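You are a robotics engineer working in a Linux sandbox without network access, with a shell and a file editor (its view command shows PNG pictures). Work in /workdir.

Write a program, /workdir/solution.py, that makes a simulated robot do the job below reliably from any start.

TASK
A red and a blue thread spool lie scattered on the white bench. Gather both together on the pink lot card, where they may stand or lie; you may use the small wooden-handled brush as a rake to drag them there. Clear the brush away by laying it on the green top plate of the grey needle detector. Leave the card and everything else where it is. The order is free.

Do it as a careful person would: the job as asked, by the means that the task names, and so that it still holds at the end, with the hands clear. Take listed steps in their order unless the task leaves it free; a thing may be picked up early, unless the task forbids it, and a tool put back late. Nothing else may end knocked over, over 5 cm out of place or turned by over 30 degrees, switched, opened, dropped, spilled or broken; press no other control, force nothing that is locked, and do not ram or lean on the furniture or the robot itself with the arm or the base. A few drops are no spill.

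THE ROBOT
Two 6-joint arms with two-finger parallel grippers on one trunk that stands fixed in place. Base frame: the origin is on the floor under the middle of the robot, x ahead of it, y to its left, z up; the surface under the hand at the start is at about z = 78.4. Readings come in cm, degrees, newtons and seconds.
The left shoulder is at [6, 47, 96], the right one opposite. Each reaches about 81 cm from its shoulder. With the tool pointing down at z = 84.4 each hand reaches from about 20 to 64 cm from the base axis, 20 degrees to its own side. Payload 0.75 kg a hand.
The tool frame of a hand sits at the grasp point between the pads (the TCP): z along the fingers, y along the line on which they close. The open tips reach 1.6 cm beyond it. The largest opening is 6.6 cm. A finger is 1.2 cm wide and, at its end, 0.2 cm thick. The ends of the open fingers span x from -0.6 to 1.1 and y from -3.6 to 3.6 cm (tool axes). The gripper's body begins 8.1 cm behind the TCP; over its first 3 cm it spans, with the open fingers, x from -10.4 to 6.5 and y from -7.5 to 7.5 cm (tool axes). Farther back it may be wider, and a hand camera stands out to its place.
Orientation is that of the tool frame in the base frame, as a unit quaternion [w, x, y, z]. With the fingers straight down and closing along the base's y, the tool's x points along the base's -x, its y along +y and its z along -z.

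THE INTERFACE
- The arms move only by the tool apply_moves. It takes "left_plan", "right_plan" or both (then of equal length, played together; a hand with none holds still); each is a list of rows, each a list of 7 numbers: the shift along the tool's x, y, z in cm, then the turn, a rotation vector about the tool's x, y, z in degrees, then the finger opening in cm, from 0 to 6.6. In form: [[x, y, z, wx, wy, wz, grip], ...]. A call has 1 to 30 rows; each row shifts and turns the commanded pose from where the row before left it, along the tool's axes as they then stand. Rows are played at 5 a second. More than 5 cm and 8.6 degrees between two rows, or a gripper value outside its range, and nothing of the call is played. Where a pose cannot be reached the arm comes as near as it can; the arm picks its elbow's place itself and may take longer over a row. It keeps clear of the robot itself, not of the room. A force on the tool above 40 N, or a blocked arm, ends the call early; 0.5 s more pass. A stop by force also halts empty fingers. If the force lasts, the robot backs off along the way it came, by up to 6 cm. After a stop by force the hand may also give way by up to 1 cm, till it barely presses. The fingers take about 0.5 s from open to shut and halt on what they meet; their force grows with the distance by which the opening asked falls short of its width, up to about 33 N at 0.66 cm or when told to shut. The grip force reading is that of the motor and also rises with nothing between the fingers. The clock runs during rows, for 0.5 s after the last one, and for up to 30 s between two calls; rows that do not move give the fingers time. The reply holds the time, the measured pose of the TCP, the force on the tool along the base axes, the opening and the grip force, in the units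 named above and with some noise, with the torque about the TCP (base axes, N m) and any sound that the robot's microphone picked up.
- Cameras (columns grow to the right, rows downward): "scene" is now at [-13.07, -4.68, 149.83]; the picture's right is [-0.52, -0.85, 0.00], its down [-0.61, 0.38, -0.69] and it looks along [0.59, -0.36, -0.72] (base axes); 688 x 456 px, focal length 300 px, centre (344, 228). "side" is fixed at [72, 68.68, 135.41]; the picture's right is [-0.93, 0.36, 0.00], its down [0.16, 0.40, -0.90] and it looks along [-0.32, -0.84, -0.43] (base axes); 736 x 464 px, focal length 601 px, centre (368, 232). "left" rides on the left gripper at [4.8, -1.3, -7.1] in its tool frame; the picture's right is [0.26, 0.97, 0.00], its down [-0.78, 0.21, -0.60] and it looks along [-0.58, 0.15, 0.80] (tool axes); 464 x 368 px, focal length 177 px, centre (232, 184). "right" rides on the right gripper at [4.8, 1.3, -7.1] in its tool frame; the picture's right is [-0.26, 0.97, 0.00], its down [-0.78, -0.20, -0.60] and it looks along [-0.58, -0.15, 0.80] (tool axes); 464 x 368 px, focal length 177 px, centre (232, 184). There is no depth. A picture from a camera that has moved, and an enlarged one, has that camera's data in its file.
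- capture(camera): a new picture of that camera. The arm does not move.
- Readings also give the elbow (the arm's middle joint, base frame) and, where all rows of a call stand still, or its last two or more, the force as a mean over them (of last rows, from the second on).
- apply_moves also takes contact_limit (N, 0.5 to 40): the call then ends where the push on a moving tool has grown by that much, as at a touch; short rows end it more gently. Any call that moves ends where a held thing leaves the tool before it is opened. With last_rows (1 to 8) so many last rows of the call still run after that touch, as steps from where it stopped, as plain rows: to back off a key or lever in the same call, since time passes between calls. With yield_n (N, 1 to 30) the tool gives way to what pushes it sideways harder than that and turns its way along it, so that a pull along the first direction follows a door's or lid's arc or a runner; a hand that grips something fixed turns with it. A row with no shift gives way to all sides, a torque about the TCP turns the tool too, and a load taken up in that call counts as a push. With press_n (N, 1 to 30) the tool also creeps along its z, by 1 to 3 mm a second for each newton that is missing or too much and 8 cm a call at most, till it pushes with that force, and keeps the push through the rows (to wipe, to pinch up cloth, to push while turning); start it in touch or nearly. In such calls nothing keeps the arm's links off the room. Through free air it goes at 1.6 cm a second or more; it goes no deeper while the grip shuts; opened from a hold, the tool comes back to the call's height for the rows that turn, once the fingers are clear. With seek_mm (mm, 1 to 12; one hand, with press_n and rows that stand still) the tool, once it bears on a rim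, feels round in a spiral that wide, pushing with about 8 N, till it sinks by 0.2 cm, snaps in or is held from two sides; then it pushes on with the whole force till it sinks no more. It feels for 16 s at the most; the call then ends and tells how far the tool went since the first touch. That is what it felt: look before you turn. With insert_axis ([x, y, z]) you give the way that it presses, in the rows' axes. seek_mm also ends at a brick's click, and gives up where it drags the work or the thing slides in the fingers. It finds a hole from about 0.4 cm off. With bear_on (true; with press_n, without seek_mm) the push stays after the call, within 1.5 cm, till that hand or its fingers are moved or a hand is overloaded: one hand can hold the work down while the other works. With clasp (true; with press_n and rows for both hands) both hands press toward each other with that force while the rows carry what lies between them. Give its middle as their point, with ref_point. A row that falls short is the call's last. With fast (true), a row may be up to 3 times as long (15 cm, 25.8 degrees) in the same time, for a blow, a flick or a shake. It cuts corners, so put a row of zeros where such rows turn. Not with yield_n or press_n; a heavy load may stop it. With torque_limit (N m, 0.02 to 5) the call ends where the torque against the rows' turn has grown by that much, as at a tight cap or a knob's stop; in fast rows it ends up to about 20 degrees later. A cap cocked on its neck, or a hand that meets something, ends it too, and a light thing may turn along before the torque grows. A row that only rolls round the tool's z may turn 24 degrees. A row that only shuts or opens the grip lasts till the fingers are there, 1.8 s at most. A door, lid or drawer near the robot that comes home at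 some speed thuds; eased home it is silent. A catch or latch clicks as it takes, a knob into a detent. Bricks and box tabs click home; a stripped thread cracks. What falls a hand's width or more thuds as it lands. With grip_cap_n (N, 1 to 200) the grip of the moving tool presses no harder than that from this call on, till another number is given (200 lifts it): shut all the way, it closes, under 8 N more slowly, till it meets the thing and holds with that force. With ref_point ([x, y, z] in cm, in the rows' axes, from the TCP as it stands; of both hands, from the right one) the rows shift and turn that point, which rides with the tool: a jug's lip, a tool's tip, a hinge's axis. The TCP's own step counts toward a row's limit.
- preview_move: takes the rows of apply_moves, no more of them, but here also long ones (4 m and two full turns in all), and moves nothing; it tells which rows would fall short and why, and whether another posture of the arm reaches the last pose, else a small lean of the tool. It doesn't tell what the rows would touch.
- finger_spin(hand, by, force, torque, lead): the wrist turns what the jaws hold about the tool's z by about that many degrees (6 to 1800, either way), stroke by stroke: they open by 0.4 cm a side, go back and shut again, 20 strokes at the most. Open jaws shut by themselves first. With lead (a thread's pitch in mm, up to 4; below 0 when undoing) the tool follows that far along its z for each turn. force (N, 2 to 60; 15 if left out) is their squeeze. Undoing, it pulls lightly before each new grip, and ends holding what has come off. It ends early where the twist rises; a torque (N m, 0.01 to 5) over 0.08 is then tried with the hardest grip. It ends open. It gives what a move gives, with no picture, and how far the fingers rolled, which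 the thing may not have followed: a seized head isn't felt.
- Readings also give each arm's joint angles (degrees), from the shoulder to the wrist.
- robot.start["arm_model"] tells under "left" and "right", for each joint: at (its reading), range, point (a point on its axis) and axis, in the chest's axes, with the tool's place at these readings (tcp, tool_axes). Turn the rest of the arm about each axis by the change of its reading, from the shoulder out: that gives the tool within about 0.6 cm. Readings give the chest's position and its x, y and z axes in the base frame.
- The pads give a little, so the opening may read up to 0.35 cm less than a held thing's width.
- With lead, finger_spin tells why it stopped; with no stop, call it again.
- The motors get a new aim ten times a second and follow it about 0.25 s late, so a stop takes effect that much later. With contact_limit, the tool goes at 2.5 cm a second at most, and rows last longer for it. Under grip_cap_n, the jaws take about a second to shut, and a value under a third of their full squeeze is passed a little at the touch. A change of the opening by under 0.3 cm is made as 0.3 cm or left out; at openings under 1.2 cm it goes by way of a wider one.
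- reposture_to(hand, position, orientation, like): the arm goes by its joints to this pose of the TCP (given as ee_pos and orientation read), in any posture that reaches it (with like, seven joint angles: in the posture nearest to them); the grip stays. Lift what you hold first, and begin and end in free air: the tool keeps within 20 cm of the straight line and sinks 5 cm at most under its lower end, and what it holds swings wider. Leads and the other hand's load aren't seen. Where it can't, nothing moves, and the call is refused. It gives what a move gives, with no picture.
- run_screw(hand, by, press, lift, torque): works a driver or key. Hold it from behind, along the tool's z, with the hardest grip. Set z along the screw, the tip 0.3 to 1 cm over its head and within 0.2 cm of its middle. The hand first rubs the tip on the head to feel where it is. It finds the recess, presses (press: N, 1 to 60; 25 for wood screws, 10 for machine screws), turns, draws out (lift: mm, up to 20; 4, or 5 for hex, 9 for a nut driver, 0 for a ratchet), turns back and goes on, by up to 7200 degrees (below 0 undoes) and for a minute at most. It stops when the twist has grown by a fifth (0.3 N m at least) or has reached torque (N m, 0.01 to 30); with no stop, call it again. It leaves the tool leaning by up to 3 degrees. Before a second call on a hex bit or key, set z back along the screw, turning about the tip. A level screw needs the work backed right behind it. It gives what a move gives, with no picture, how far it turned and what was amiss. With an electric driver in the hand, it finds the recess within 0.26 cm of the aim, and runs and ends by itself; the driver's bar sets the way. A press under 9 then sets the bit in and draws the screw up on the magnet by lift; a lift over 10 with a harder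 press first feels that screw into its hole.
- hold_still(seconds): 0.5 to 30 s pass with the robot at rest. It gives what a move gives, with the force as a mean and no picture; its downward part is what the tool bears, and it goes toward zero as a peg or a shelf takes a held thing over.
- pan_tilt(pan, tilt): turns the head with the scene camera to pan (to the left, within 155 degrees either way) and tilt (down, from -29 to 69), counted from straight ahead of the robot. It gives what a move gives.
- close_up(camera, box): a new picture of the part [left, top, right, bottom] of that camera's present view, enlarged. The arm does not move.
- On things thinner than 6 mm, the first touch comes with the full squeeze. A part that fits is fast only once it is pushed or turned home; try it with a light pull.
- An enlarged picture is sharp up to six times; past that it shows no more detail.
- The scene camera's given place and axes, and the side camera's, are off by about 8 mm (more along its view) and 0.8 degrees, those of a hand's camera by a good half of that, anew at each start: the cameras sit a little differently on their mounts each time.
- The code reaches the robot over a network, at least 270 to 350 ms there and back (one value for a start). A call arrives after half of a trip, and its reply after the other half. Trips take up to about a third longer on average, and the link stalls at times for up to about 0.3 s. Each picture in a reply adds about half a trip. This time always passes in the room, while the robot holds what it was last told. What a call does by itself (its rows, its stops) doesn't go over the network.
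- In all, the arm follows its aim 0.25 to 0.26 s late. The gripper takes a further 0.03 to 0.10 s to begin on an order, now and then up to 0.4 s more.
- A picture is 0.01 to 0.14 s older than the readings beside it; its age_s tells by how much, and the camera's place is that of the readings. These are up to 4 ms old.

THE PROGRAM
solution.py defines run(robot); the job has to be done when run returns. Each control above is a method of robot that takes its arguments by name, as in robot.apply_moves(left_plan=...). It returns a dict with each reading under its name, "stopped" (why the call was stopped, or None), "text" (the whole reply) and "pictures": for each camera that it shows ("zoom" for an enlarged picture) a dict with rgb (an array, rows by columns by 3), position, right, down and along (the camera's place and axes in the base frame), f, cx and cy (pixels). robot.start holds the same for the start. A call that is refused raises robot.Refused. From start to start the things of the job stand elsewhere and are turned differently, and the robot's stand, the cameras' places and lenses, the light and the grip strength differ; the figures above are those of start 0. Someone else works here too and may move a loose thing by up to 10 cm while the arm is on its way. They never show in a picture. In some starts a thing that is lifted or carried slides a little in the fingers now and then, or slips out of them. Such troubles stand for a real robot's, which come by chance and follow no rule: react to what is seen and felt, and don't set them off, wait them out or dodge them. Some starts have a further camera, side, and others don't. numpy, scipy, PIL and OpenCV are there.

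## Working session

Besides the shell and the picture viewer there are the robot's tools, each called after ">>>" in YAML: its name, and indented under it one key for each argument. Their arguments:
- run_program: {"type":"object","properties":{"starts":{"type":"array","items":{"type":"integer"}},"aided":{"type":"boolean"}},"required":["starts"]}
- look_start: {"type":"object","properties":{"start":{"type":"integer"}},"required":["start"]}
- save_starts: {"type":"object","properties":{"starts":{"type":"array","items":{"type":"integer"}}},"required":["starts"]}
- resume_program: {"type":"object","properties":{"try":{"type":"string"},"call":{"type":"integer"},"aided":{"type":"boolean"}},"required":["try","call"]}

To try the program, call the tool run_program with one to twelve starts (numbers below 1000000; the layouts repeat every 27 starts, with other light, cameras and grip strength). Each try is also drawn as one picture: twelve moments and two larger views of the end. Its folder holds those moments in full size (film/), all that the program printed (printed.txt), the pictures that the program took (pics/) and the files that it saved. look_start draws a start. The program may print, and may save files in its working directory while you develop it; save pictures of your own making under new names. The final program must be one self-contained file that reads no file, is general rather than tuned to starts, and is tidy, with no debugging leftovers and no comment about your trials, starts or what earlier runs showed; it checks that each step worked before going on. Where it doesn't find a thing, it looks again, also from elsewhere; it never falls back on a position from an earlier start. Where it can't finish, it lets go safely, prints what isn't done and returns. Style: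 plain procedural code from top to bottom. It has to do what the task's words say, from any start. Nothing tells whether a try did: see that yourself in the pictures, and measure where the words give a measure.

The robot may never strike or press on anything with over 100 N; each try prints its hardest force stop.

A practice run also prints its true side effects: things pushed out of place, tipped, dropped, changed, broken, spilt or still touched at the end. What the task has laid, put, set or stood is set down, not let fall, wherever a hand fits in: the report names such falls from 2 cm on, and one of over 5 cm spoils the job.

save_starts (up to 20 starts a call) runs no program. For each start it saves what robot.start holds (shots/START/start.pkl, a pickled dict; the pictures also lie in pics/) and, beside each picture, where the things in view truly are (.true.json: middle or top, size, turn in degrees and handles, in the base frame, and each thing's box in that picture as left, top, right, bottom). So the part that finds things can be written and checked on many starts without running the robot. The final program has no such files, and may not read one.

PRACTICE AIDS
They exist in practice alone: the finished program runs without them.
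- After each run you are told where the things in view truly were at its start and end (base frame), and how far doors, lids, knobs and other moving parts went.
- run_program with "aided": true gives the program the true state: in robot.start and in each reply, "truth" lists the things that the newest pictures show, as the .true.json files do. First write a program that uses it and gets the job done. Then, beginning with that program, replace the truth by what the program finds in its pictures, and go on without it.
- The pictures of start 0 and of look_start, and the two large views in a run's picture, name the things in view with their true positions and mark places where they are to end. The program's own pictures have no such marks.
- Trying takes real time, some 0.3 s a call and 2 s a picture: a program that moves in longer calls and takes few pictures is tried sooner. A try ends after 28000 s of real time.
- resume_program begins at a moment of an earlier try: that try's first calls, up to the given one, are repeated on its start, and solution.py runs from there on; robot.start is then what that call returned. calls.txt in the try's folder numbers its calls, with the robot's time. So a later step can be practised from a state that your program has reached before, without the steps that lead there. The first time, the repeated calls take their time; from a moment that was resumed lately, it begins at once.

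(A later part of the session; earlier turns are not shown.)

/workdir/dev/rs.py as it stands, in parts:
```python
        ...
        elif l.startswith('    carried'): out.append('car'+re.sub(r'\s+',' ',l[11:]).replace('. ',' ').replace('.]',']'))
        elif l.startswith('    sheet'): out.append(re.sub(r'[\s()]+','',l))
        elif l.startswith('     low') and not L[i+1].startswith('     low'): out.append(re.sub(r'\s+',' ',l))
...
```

>>> run_program:
  starts: [8,15,16,17,18,19,20,22]

```text
start 8: the program ran to its end; ended at 192 s after 135 calls; force stops 0; side effects: none; picture: runs/013_start8/film.png
truly, at the start (base frame, cm): thread spool middle [50.0, 5.3, 79.6], turned -175.0 degrees; lot card top [40.1, -0.7, 77.6], turned 63.0 degrees; thread spool middle [28.3, 16.6, 79.6], turned -132.0 degrees; suede brush middle [30.2, -18.1, 78.9], turned -92.0 degrees; detector plate top [74.9, -12.7, 85.6], turned -93.0 degrees; lot card middle [40.1, -0.7, 77.5], turned 66.0 degrees; count key middle [58.4, 4.8, 82.6], slid to -0.0 (shut 0.0, open 0.5); zero key middle [58.2, 2.8, 82.6], slid to -0.0 (shut 0.0, open 0.5); tally counter middle [58.3, 4.0, 79.9], turned -95.0 degrees; single boot upper from beside the counter middle [65.8, 19.0, 84.1]; detector power key middle [61.3, -28.1, 82.4], slid to -0.0 (shut 0.0, open 0.2); eraser middle [54.6, -33.3, 78.1], turned -25.0 degrees; detector test card middle [58.5, -6.0, 77.7], turned -89.0 degrees
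truly, at the end (base frame, cm): thread spool middle [38.9, -3.0, 79.7], turned 124.0 degrees; lot card top [40.1, -0.7, 77.6], turned 63.0 degrees; thread spool middle [40.6, 1.5, 79.7], turned -131.0 degrees; suede brush middle [74.2, -24.1, 87.1], turned -150.0 degrees; detector plate top [74.9, -12.7, 85.6], turned -93.0 degrees
truly, parts that move: count key slides from 0 (shut) to 5 (open) mm: -0 at the start, -0 to -0 on the way, -0 at the end; zero key slides from 0 (shut) to 5 (open) mm: -0 at the start, -0 to -0 on the way, -0 at the end; detector power key slides from 0 (shut) to 2 (open) mm: -0 at the start, -0 to -0 on the way, -0 at the end

start 15: the program ran to its end; ended at 272 s after 206 calls; force stops 1, the hardest at 40 N; side effects: none; picture: runs/013_start15/film.png
truly, at the start (base frame, cm): thread spool middle [53.3, 16.7, 80.2], turned 156.0 degrees; lot card top [46.3, -4.3, 78.1], turned 174.0 degrees; thread spool middle [36.2, -2.8, 80.2], turned -35.0 degrees; suede brush middle [36.4, -26.5, 79.5], turned -124.0 degrees; detector plate top [79.3, -27.1, 86.2], turned -95.0 degrees; lot card middle [46.3, -4.3, 78.1], turned 177.0 degrees; count key middle [59.9, -5.3, 83.2], slid to -0.0 (shut 0.0, open 0.5); tally counter middle [59.9, -6.1, 80.5], turned -95.0 degrees; detector test card middle [59.9, -16.2, 78.3], turned -89.0 degrees
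truly, at the end (base frame, cm): thread spool middle [48.0, -4.4, 80.3], turned -168.0 degrees; lot card top [46.3, -4.4, 78.1], turned 174.0 degrees; thread spool middle [44.0, -4.6, 80.3], turned -27.0 degrees; suede brush middle [79.4, -38.9, 87.7], turned -157.0 degrees; detector plate top [79.3, -27.1, 86.2], turned -95.0 degrees
truly, parts that move: count key slides from 0 (shut) to 5 (open) mm: -0 at the start, -0 to -0 on the way, -0 at the end; detector power key slides from 0 (shut) to 2 (open) mm: -0 at the start, -0 to -0 on the way, -0 at the end; zero key slides from 0 (shut) to 5 (open) mm: -0 at the start, -0 to -0 on the way, -0 at the end

start 16: the program ran to its end; ended at 197 s after 147 calls; force stops 0; side effects: none; picture: runs/013_start16/film.png
truly, at the start (base frame, cm): thread spool middle [43.1, 70.6, 79.2], turned -23.0 degrees; lot card top [45.0, 43.9, 77.1], turned 67.0 degrees; thread spool middle [33.9, 48.9, 79.2], turned 49.0 degrees; suede brush middle [43.0, 17.2, 78.5], turned 75.0 degrees; detector plate top [78.1, 26.7, 85.2], turned -80.0 degrees; eraser middle [59.1, 9.1, 77.6], turned -14.0 degrees; lot card middle [45.0, 43.9, 77.1], turned 70.0 degrees; count key middle [55.6, 47.3, 82.2], slid to -0.0 (shut 0.0, open 0.5); detector power key middle [68.2, 8.8, 82.0], slid to -0.0 (shut 0.0, open 0.2)
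truly, at the end (base frame, cm): thread spool middle [45.9, 47.4, 79.3], turned 6.0 degrees; lot card top [45.0, 44.0, 77.1], turned 67.0 degrees; thread spool middle [44.0, 42.5, 79.3], turned 40.0 degrees; suede brush middle [75.1, 36.9, 86.7], turned 154.0 degrees; detector plate top [78.1, 26.7, 85.2], turned -80.0 degrees; lot card middle [45.0, 44.0, 77.1], turned 70.0 degrees; zero key middle [55.8, 45.3, 82.2], slid to -0.0 (shut 0.0, open 0.5); count key middle [55.6, 47.3, 82.2], slid to -0.0 (shut 0.0, open 0.5)
truly, parts that move: count key slides from 0 (shut) to 5 (open) mm: -0 at the start, -0 to -0 on the way, -0 at the end; detector power key slides from 0 (shut) to 2 (open) mm: -0 at the start, -0 to -0 on the way, -0 at the end; zero key slides from 0 (shut) to 5 (open) mm: -0 at the start, -0 to -0 on the way, -0 at the end

start 17: the program ran to its end; ended at 225 s after 171 calls; force stops 0; side effects: none; picture: runs/013_start17/film.png
truly, at the start (base frame, cm): thread spool middle [44.4, 71.3, 80.1], turned -13.0 degrees; lot card top [36.7, 57.1, 78.1], turned -32.0 degrees; thread spool middle [22.7, 63.3, 80.1], turned -122.0 degrees; suede brush middle [46.3, 27.4, 79.4], turned -115.0 degrees; detector plate top [79.0, 38.0, 86.1], turned -81.0 degrees; lot card middle [36.7, 57.1, 78.0], turned -29.0 degrees; count key middle [54.7, 58.1, 83.1], slid to -0.0 (shut 0.0, open 0.5); detector test card middle [57.0, 47.5, 78.2], turned -77.0 degrees; tally counter middle [54.8, 57.4, 80.4], turned -83.0 degrees; eraser middle [58.7, 20.1, 78.6], turned -13.0 degrees
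truly, at the end (base frame, cm): thread spool middle [33.8, 58.4, 80.2], turned 7.0 degrees; lot card top [36.7, 57.1, 78.1], turned -32.0 degrees; thread spool middle [38.4, 56.1, 80.2], turned -153.0 degrees; suede brush middle [77.9, 48.9, 87.8], turned 162.0 degrees; detector plate top [79.0, 38.0, 86.1], turned -81.0 degrees; tied bundle of ten uppers middle [50.1, -76.6, 100.3], turned 6.0 degrees; lot card middle [36.7, 57.1, 78.0], turned -29.0 degrees; zero key middle [54.9, 56.2, 83.1], slid to -0.0 (shut 0.0, open 0.5)
truly, parts that move: count key slides from 0 (shut) to 5 (open) mm: -0 at the start, -0 to -0 on the way, -0 at the end; zero key slides from 0 (shut) to 5 (open) mm: -0 at the start, -0 to -0 on the way, -0 at the end

start 18: the program ran to its end; ended at 188 s after 133 calls; force stops 0; side effects: none; picture: runs/013_start18/film.png
truly, at the start (base frame, cm): thread spool middle [46.0, 60.5, 79.2], turned 44.0 degrees; lot card top [35.2, 25.0, 77.1], turned -96.0 degrees; thread spool middle [24.5, 59.0, 79.2], turned -179.0 degrees; suede brush middle [35.4, 14.5, 78.5], turned -172.0 degrees; detector plate top [78.9, 25.5, 85.2], turned -82.0 degrees; count key middle [56.9, 47.2, 82.2], slid to -0.0 (shut 0.0, open 0.5); zero key middle [57.2, 45.2, 82.2], slid to -0.0 (shut 0.0, open 0.5); tally counter middle [57.0, 46.4, 79.5], turned -83.0 degrees; lot card middle [35.2, 25.0, 77.1], turned -93.0 degrees; detector test card middle [59.2, 36.6, 77.3], turned -77.0 degrees; single boot upper from beside the counter middle [61.3, 62.6, 83.7]; eraser middle [61.1, 9.1, 77.6], turned -13.0 degrees; detector power key middle [68.6, 7.8, 82.0], slid to -0.0 (shut 0.0, open 0.2)
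truly, at the end (base frame, cm): thread spool middle [35.4, 27.6, 79.3], turned 1.0 degrees; lot card top [35.2, 25.0, 77.1], turned -96.0 degrees; thread spool middle [34.8, 22.7, 79.3], turned -29.0 degrees; suede brush middle [76.4, 34.0, 86.7], turned 139.0 degrees; detector plate top [78.9, 25.5, 85.2], turned -82.0 degrees; lot card middle [35.2, 25.0, 77.1], turned -93.0 degrees; count key middle [56.9, 47.2, 82.2], slid to -0.0 (shut 0.0, open 0.5); zero key middle [57.2, 45.2, 82.2], slid to -0.0 (shut 0.0, open 0.5)
truly, parts that move: count key slides from 0 (shut) to 5 (open) mm: -0 at the start, -0 to -0 on the way, -0 at the end; zero key slides from 0 (shut) to 5 (open) mm: -0 at the start, -0 to -0 on the way, -0 at the end; detector power key slides from 0 (shut) to 2 (open) mm: -0 at the start, -0 to -0 on the way, -0 at the end

start 19: the program ran to its end; ended at 169 s after 120 calls; force stops 0; side effects: none; picture: runs/013_start19/film.png
truly, at the start (base frame, cm): thread spool middle [35.0, 23.9, 80.9], turned 103.0 degrees; lot card top [43.3, -12.5, 78.8], turned -19.0 degrees; thread spool middle [40.1, -3.7, 80.9], turned -168.0 degrees; suede brush middle [36.1, -22.7, 80.1], turned 11.0 degrees; detector plate top [77.0, -22.3, 86.9], turned -97.0 degrees; count key middle [58.3, -0.1, 83.9], slid to -0.0 (shut 0.0, open 0.5); zero key middle [58.0, -2.1, 83.9], slid to -0.0 (shut 0.0, open 0.5); lot card middle [43.3, -12.5, 78.8], turned -16.0 degrees; tally counter middle [58.2, -0.9, 81.1], turned -97.0 degrees; single boot upper from beside the counter middle [66.2, 13.8, 85.4]; eraser middle [53.1, -38.1, 79.3], turned -27.0 degrees; detector power key middle [62.4, -36.7, 83.7], slid to -0.0 (shut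 0.0, open 0.2); detector test card middle [57.9, -10.9, 79.0], turned -91.0 degrees
truly, at the end (base frame, cm): thread spool middle [39.9, -11.0, 80.9], turned 55.0 degrees; lot card top [43.3, -12.5, 78.8], turned -19.0 degrees; thread spool middle [45.2, -13.1, 80.9], turned -178.0 degrees; suede brush middle [76.2, -32.2, 88.3], turned 32.0 degrees; detector plate top [77.0, -22.3, 86.9], turned -97.0 degrees; eraser middle [53.1, -38.1, 79.3], turned -27.0 degrees
truly, parts that move: count key slides from 0 (shut) to 5 (open) mm: -0 at the start, -0 to -0 on the way, -0 at the end; zero key slides from 0 (shut) to 5 (open) mm: -0 at the start, -0 to -0 on the way, -0 at the end; detector power key slides from 0 (shut) to 2 (open) mm: -0 at the start, -0 to -0 on the way, -0 at the end

start 20: the program ran to its end; ended at 485 s after 353 calls; force stops 0; side effects: none; picture: runs/013_start20/film.png
truly, at the start (base frame, cm): thread spool middle [46.6, 1.4, 79.2], turned -168.0 degrees; lot card top [47.0, -25.1, 77.1], turned -66.0 degrees; thread spool middle [35.7, -13.7, 79.2], turned 172.0 degrees; suede brush middle [39.6, -54.5, 78.5], turned -86.0 degrees; detector plate top [79.2, -39.6, 85.2], turned -88.0 degrees; top boot upper from the right pile of two middle [47.0, 64.9, 84.6]; bottom boot upper from the right pile of two middle [47.1, 64.9, 83.7]; single boot upper from beside the glue smear middle [65.9, 37.1, 83.7]; leather offcut middle [31.7, 71.0, 77.2], turned -98.0 degrees; lot card middle [47.0, -25.1, 77.1], turned -63.0 degrees; leather offcut middle [36.8, 73.0, 77.2], turned -98.0 degrees; eraser middle [58.0, -58.8, 77.7], turned -18.0 degrees; detector test card middle [58.7, -31.2, 77.3],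 turned -82.0 degrees; count key middle [57.4, -20.5, 82.2], slid to -0.0 (shut 0.0, open 0.5); top boot upper from the left pile of two middle [43.5, 84.5, 84.6]; bottom boot upper from the left pile of two middle [43.6, 84.5, 83.7]
truly, at the end (base frame, cm): thread spool middle [47.7, -27.1, 79.3], turned 92.0 degrees; lot card top [47.2, -25.0, 77.1], turned -66.0 degrees; thread spool middle [45.7, -22.7, 79.3], turned 156.0 degrees; suede brush middle [78.8, -45.3, 86.7], turned -178.0 degrees; detector plate top [79.2, -39.6, 85.2], turned -88.0 degrees; top boot upper from the right pile of two middle [47.0, 64.9, 84.6]; bottom boot upper from the right pile of two middle [47.1, 64.9, 83.7]
truly, parts that move: count key slides from 0 (shut) to 5 (open) mm: -0 at the start, -0 to -0 on the way, -0 at the end; detector power key slides from 0 (shut) to 2 (open) mm: -0 at the start, -0 to -0 on the way, -0 at the end; zero key slides from 0 (shut) to 5 (open) mm: -0 at the start, -0 to -0 on the way, -0 at the end

start 22: the program ran to its end; ended at 168 s after 128 calls; force stops 1, the hardest at 40 N; side effects: none; picture: runs/013_start22/film.png
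truly, at the start (base frame, cm): thread spool middle [58.2, -11.1, 79.7], turned -150.0 degrees; lot card top [48.2, -20.5, 77.6], turned 59.0 degrees; thread spool middle [68.2, -18.4, 79.7], turned -123.0 degrees; suede brush middle [52.7, -44.6, 78.9], turned -177.0 degrees; detector plate top [78.2, -57.4, 85.7], turned -130.0 degrees; lot card middle [48.2, -20.5, 77.5], turned 62.0 degrees; eraser middle [49.6, -57.6, 78.1], turned -60.0 degrees
truly, at the end (base frame, cm): thread spool middle [47.2, -23.2, 79.7], turned -130.0 degrees; lot card top [48.2, -20.5, 77.6], turned 59.0 degrees; thread spool middle [49.4, -18.7, 79.7], turned -135.0 degrees; suede brush middle [69.6, -65.1, 87.1], turned 173.0 degrees; detector plate top [78.2, -57.4, 85.7], turned -130.0 degrees
truly, parts that move: detector power key slides from 0 (shut) to 2 (open) mm: -0 at the start, -0 to -0 on the way, -0 at the end; count key slides from 0 (shut) to 5 (open) mm: -0 at the start, -0 to -0 on the way, -0 at the end; zero key slides from 0 (shut) to 5 (open) mm: -0 at the start, -0 to -0 on the way, -0 at the end
```

```bash
cd /workdir; cp solution.py dev/v3.py; sed -i "s/elif l.startswith('    carried'): out.append.*/elif l.startswith('    carried'): out.append('car'+l[13:].split(']')[0].split()[-1])/; s/elif l.startswith('    sheet'): /elif l.startswith('    sheet') and '1.0)' not in l[-7:]: /" dev/rs.py; python3 dev/rs.py 013
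```

```text
013_start8 
  brush>plate r l45 t180 c3.7 g3.07 car2.8  low -0.0 [0.3 0. 0.72] 10.0 3.07 
  red>card l l20 t0 c0.1 g2.11 car2.6 sheet[-0.8,-0.1,0.3],-1,0.99  low -0.1 [-0.04 -0.15 -0.03] 8.3 2.11 
  blue>card l l20 t0 c0.3 !look None tcp [48.43  6.89 86.28] !The blue spool is not where it was seen. 
  blue>card l l20 t0 c0.2 g2.11 car2.6  low -0.0 [ 0.08 -0.12 -0.15] 7.9 2.11 ?seen card upright [40.2  0.4 78.2] 66 score 0.75 z 78.2 DONE
013_start15 
  brush>plate r l40 t180 c5.2 !look None tcp [ 33.36 -32.63  86.41] !The brush is not where it was seen. 
  brush>plate r l45 t180 c4.3 !The brush is not where it was seen. 
  brush>plate r l40 t180 c4.5 g3.1 !stop: short ['right hand out of reach, approached as far as the arm ca !The right arm could not move: it found no way there; nothing moved car2.5 !The way with the brush is blocked. !stop: short ['right hand out of reach, approached as far as the arm ca car10.3  low -0.7 [ 0.22 -0.08 0.51] 9.9 3.1 
  brush>plate r l50 t180 c6.2 g3.11 car2.9  low -0.0 [ 0.17 -0.06 0.1 ] 8.1 3.1 
  red>card l l20 t0 c0.1 g2.05 car2.8  low -0.0 [ 0.16 -0.09 -0.01] 6.4 2.04 
  blue>card l l40 t0 c2.5 g2.14 car3.1  low 0.8 [0.05 0.22 0.43] 7.8 2.09 ?seen blue spool upright [46.7 -4.3 80.4] 3 score 0.69 z 80.4 DONE
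013_start16 
  brush>plate l l45 t180 c2.7 g3.06 !stop: stopped in row 9 (left hand): the held thing left the tool; the  car-4.7 !The brush slipped from the fingers. 
  brush>plate l l35 t180 c3.7 g3.01 car2.9  low -0.1 [ 0.09 0.09 -0.29] 6.8 3.01 
  red>card l l10 t0 c0.3 g2.05 car1.8  low -0.7 [ 0.08 0.11 -0.4 ] 13.5 2.05 
  blue>card l l20 t0 c0.7 g2.09 car1.6 sheet[0.1,2.3,-0.],-6,0.72  low 0.1 [0.21 0.13 0.66] 18.8 2.09 DONE
013_start17 
  brush>plate l l45 t180 c3.9 g3.07 !stop: stopped in row 9 (left hand): the held thing left the tool; the  car-4.5 !The brush slipped from the fingers. ?seen brush on its right [51.9 34.6 79.6] -121 score 0.95 z 79.8 
  brush>plate l l45 t180 c4.9 g2.7 car2.8  low -0.8 [ 0.05 0.08 -1.04] 7.6 2.7 ?seen brush on its right [77.9 48.2 87.7] 162 score 0.92 z 87.9 
  red>card l l10 t0 c0.5 !look None tcp [20.54 62.11 86.75] !The red spool is not where it was seen. ?seen brush on its right [77.9 48.2 87.7] 162 score 0.92 z 87.8 
  red>card l l20 t0 c0.1 g2.09 car1.1  low -0.5 [ 0.1 0.08 -0.27] 13.3 2.09 ?seen brush on its right [77.9 48.2 87.7] 162 score 0.92 z 87.8 
  blue>card l l20 t0 c1.5 g2.03 car1.3  low -0.7 [ 0.24 -0.01 -0.28] 14.0 2.0 ?seen brush on its right [77.9 48.2 87.7] 162 score 0.91 z 87.8 DONE
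013_start18 
  brush>plate l l45 t180 c2.8 g3.08 car2.9  low 0.4 [ 0.17 -0.13 0.26] 7.3 3.08 
  red>card l l10 t0 c1.0 g2.02 car1.9  low -0.7 [ 0.06 -0.1 -0.37] 14.3 1.98 
  blue>card l l20 t0 c0.8 g2.05 car0.7  low -0.8 [ 0.04 -0.17 -0.44] 14.9 2.02 DONE
013_start19 
  brush>plate r l45 t0 c4.6 g2.76 car2.9  low 0.4 [ 0.18 -0.06 0.54] 8.0 2.76 
  red>card r l20 t0 c0.1 g2.02 car0.8  low -0.8 [ 0.16 0.08 -0.3 ] 11.9 2.02 
  blue>card l l40 t0 c1.8 g2.11 car2.9  low -0.0 [-0.09 0. -0.33] 7.1 2.11 DONE
013_start20 
  brush>plate r l50 t180 c6.0 !look None tcp [ 40.35 -61.67  83.73] !The brush is not where it was seen. 
  brush>plate r l45 t0 c6.3 g2.73 car2.9  low -0.4 [ 0.03 -0.01 -0.48] 8.0 2.31 ?seen brush on its back [ 73.1 -47.   87.5] 180 score 0.93 z 88.9 
  brush>plate r l45 t180 c6.7 !look None tcp [ 63.58 -46.66  91.4 ] !The brush is not where it was seen. ?seen brush on its back [ 73.1 -47.   87.5] 180 score 0.94 z 88.9 
  brush>plate r l40 t180 c6.9 !look None tcp [ 63.27 -46.59  92.22] !The brush is not where it was seen. ?seen brush on its back [ 73.1 -47.   87.5] 180 score 0.93 z 88.9 
  brush>plate r l45 t180 c8.2 !look None tcp [ 63.38 -46.76  91.59] !The brush is not where it was seen. ?seen brush on its back [ 73.1 -47.   87.5] 180 score 0.93 z 88.9 
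  red>card r l20 t0 c0.1 g2.09 car1.3  low -0.5 [ 0.2 0.04 -0.28] 10.2 1.98 ?seen brush on its back [ 73.1 -47.   87.5] 180 score 0.93 z 88.9 
  blue>card r l20 t0 c0.4 g2.09 car2.8  low -0.5 [ 0.08 -0.11 -0.3 ] 12.0 2.09 ?seen brush on its back [ 73.1 -47.   87.5] 180 score 0.93 z 88.9 
  brush>plate r l50 t180 c9.6 !look None tcp [ 63.81 -45.63  91.35] !The brush is not where it was seen. ?seen brush on its back [ 73.1 -47.   87.5] 180 score 0.93 z 88.9 
  brush>plate r l40 t180 c9.6 !look None tcp [ 65.07 -46.4   90.48] !The brush is not where it was seen. ?seen brush on its back [ 73.1 -47.   87.5] 180 score 0.93 z 88.9 
  brush>plate r l45 t180 c9.9 !look None tcp [ 62.93 -46.7   91.88] !The brush is not where it was seen. ?seen brush on its back [ 73.1 -47.   87.5] 180 score 0.93 z 88.9 
  brush>plate r l35 t180 c10.9 !look None tcp [ 65.15 -46.29  90.72] !The brush is not where it was seen. ?seen brush on its back [ 73.1 -47.   87.5] 180 score 0.94 z 88.9 
  brush>plate r l50 t180 c11.0 !look None tcp [ 64.28 -45.66  91.06] !The brush is not where it was seen. ?seen brush on its back [ 73.1 -47.   87.5] 180 score 0.94 z 88.9 
  brush>plate r l40 t180 c11.1 !look None tcp [ 65.03 -46.47  90.67] !The brush is not where it was seen. ?seen brush on its back [ 73.1 -47.   87.5] 180 score 0.94 z 88.9 
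  brush>plate r l45 t180 c11.4 !look None tcp [ 62.63 -46.6   91.75] !The brush is not where it was seen. ?seen brush on its back [ 73.1 -47.   87.5] 180 score 0.94 z 88.9 
  brush>plate r l35 t180 c12.4 g3.09 car3.1  low -0.2 [ 0.21 0.06 -0.62] 16.6 3.09 ?seen brush on its back [ 80.5 -46.   87.5] -179 score 0.95 z 87.7 DONE
013_start22 
  brush>plate r l20 t180 c3.6 !look None tcp [ 47.85 -44.94  86.17] !The brush is not where it was seen. 
  brush>plate r l20 t180 c3.7 g3.08 car2.7 !stop: stopped in row 3 (right hand): the force on the tool passed its  
  red>card r l40 t0 c0.8 g2.12 car0.9  low -0.1 [-0.18 -0.14 -0.17] 11.6 2.12 
  blue>card r l20 t0 c0.4 g1.98 car1.3  low -0.7 [ 0.09 -0.05 -0.36] 10.9 1.98 DONE
```

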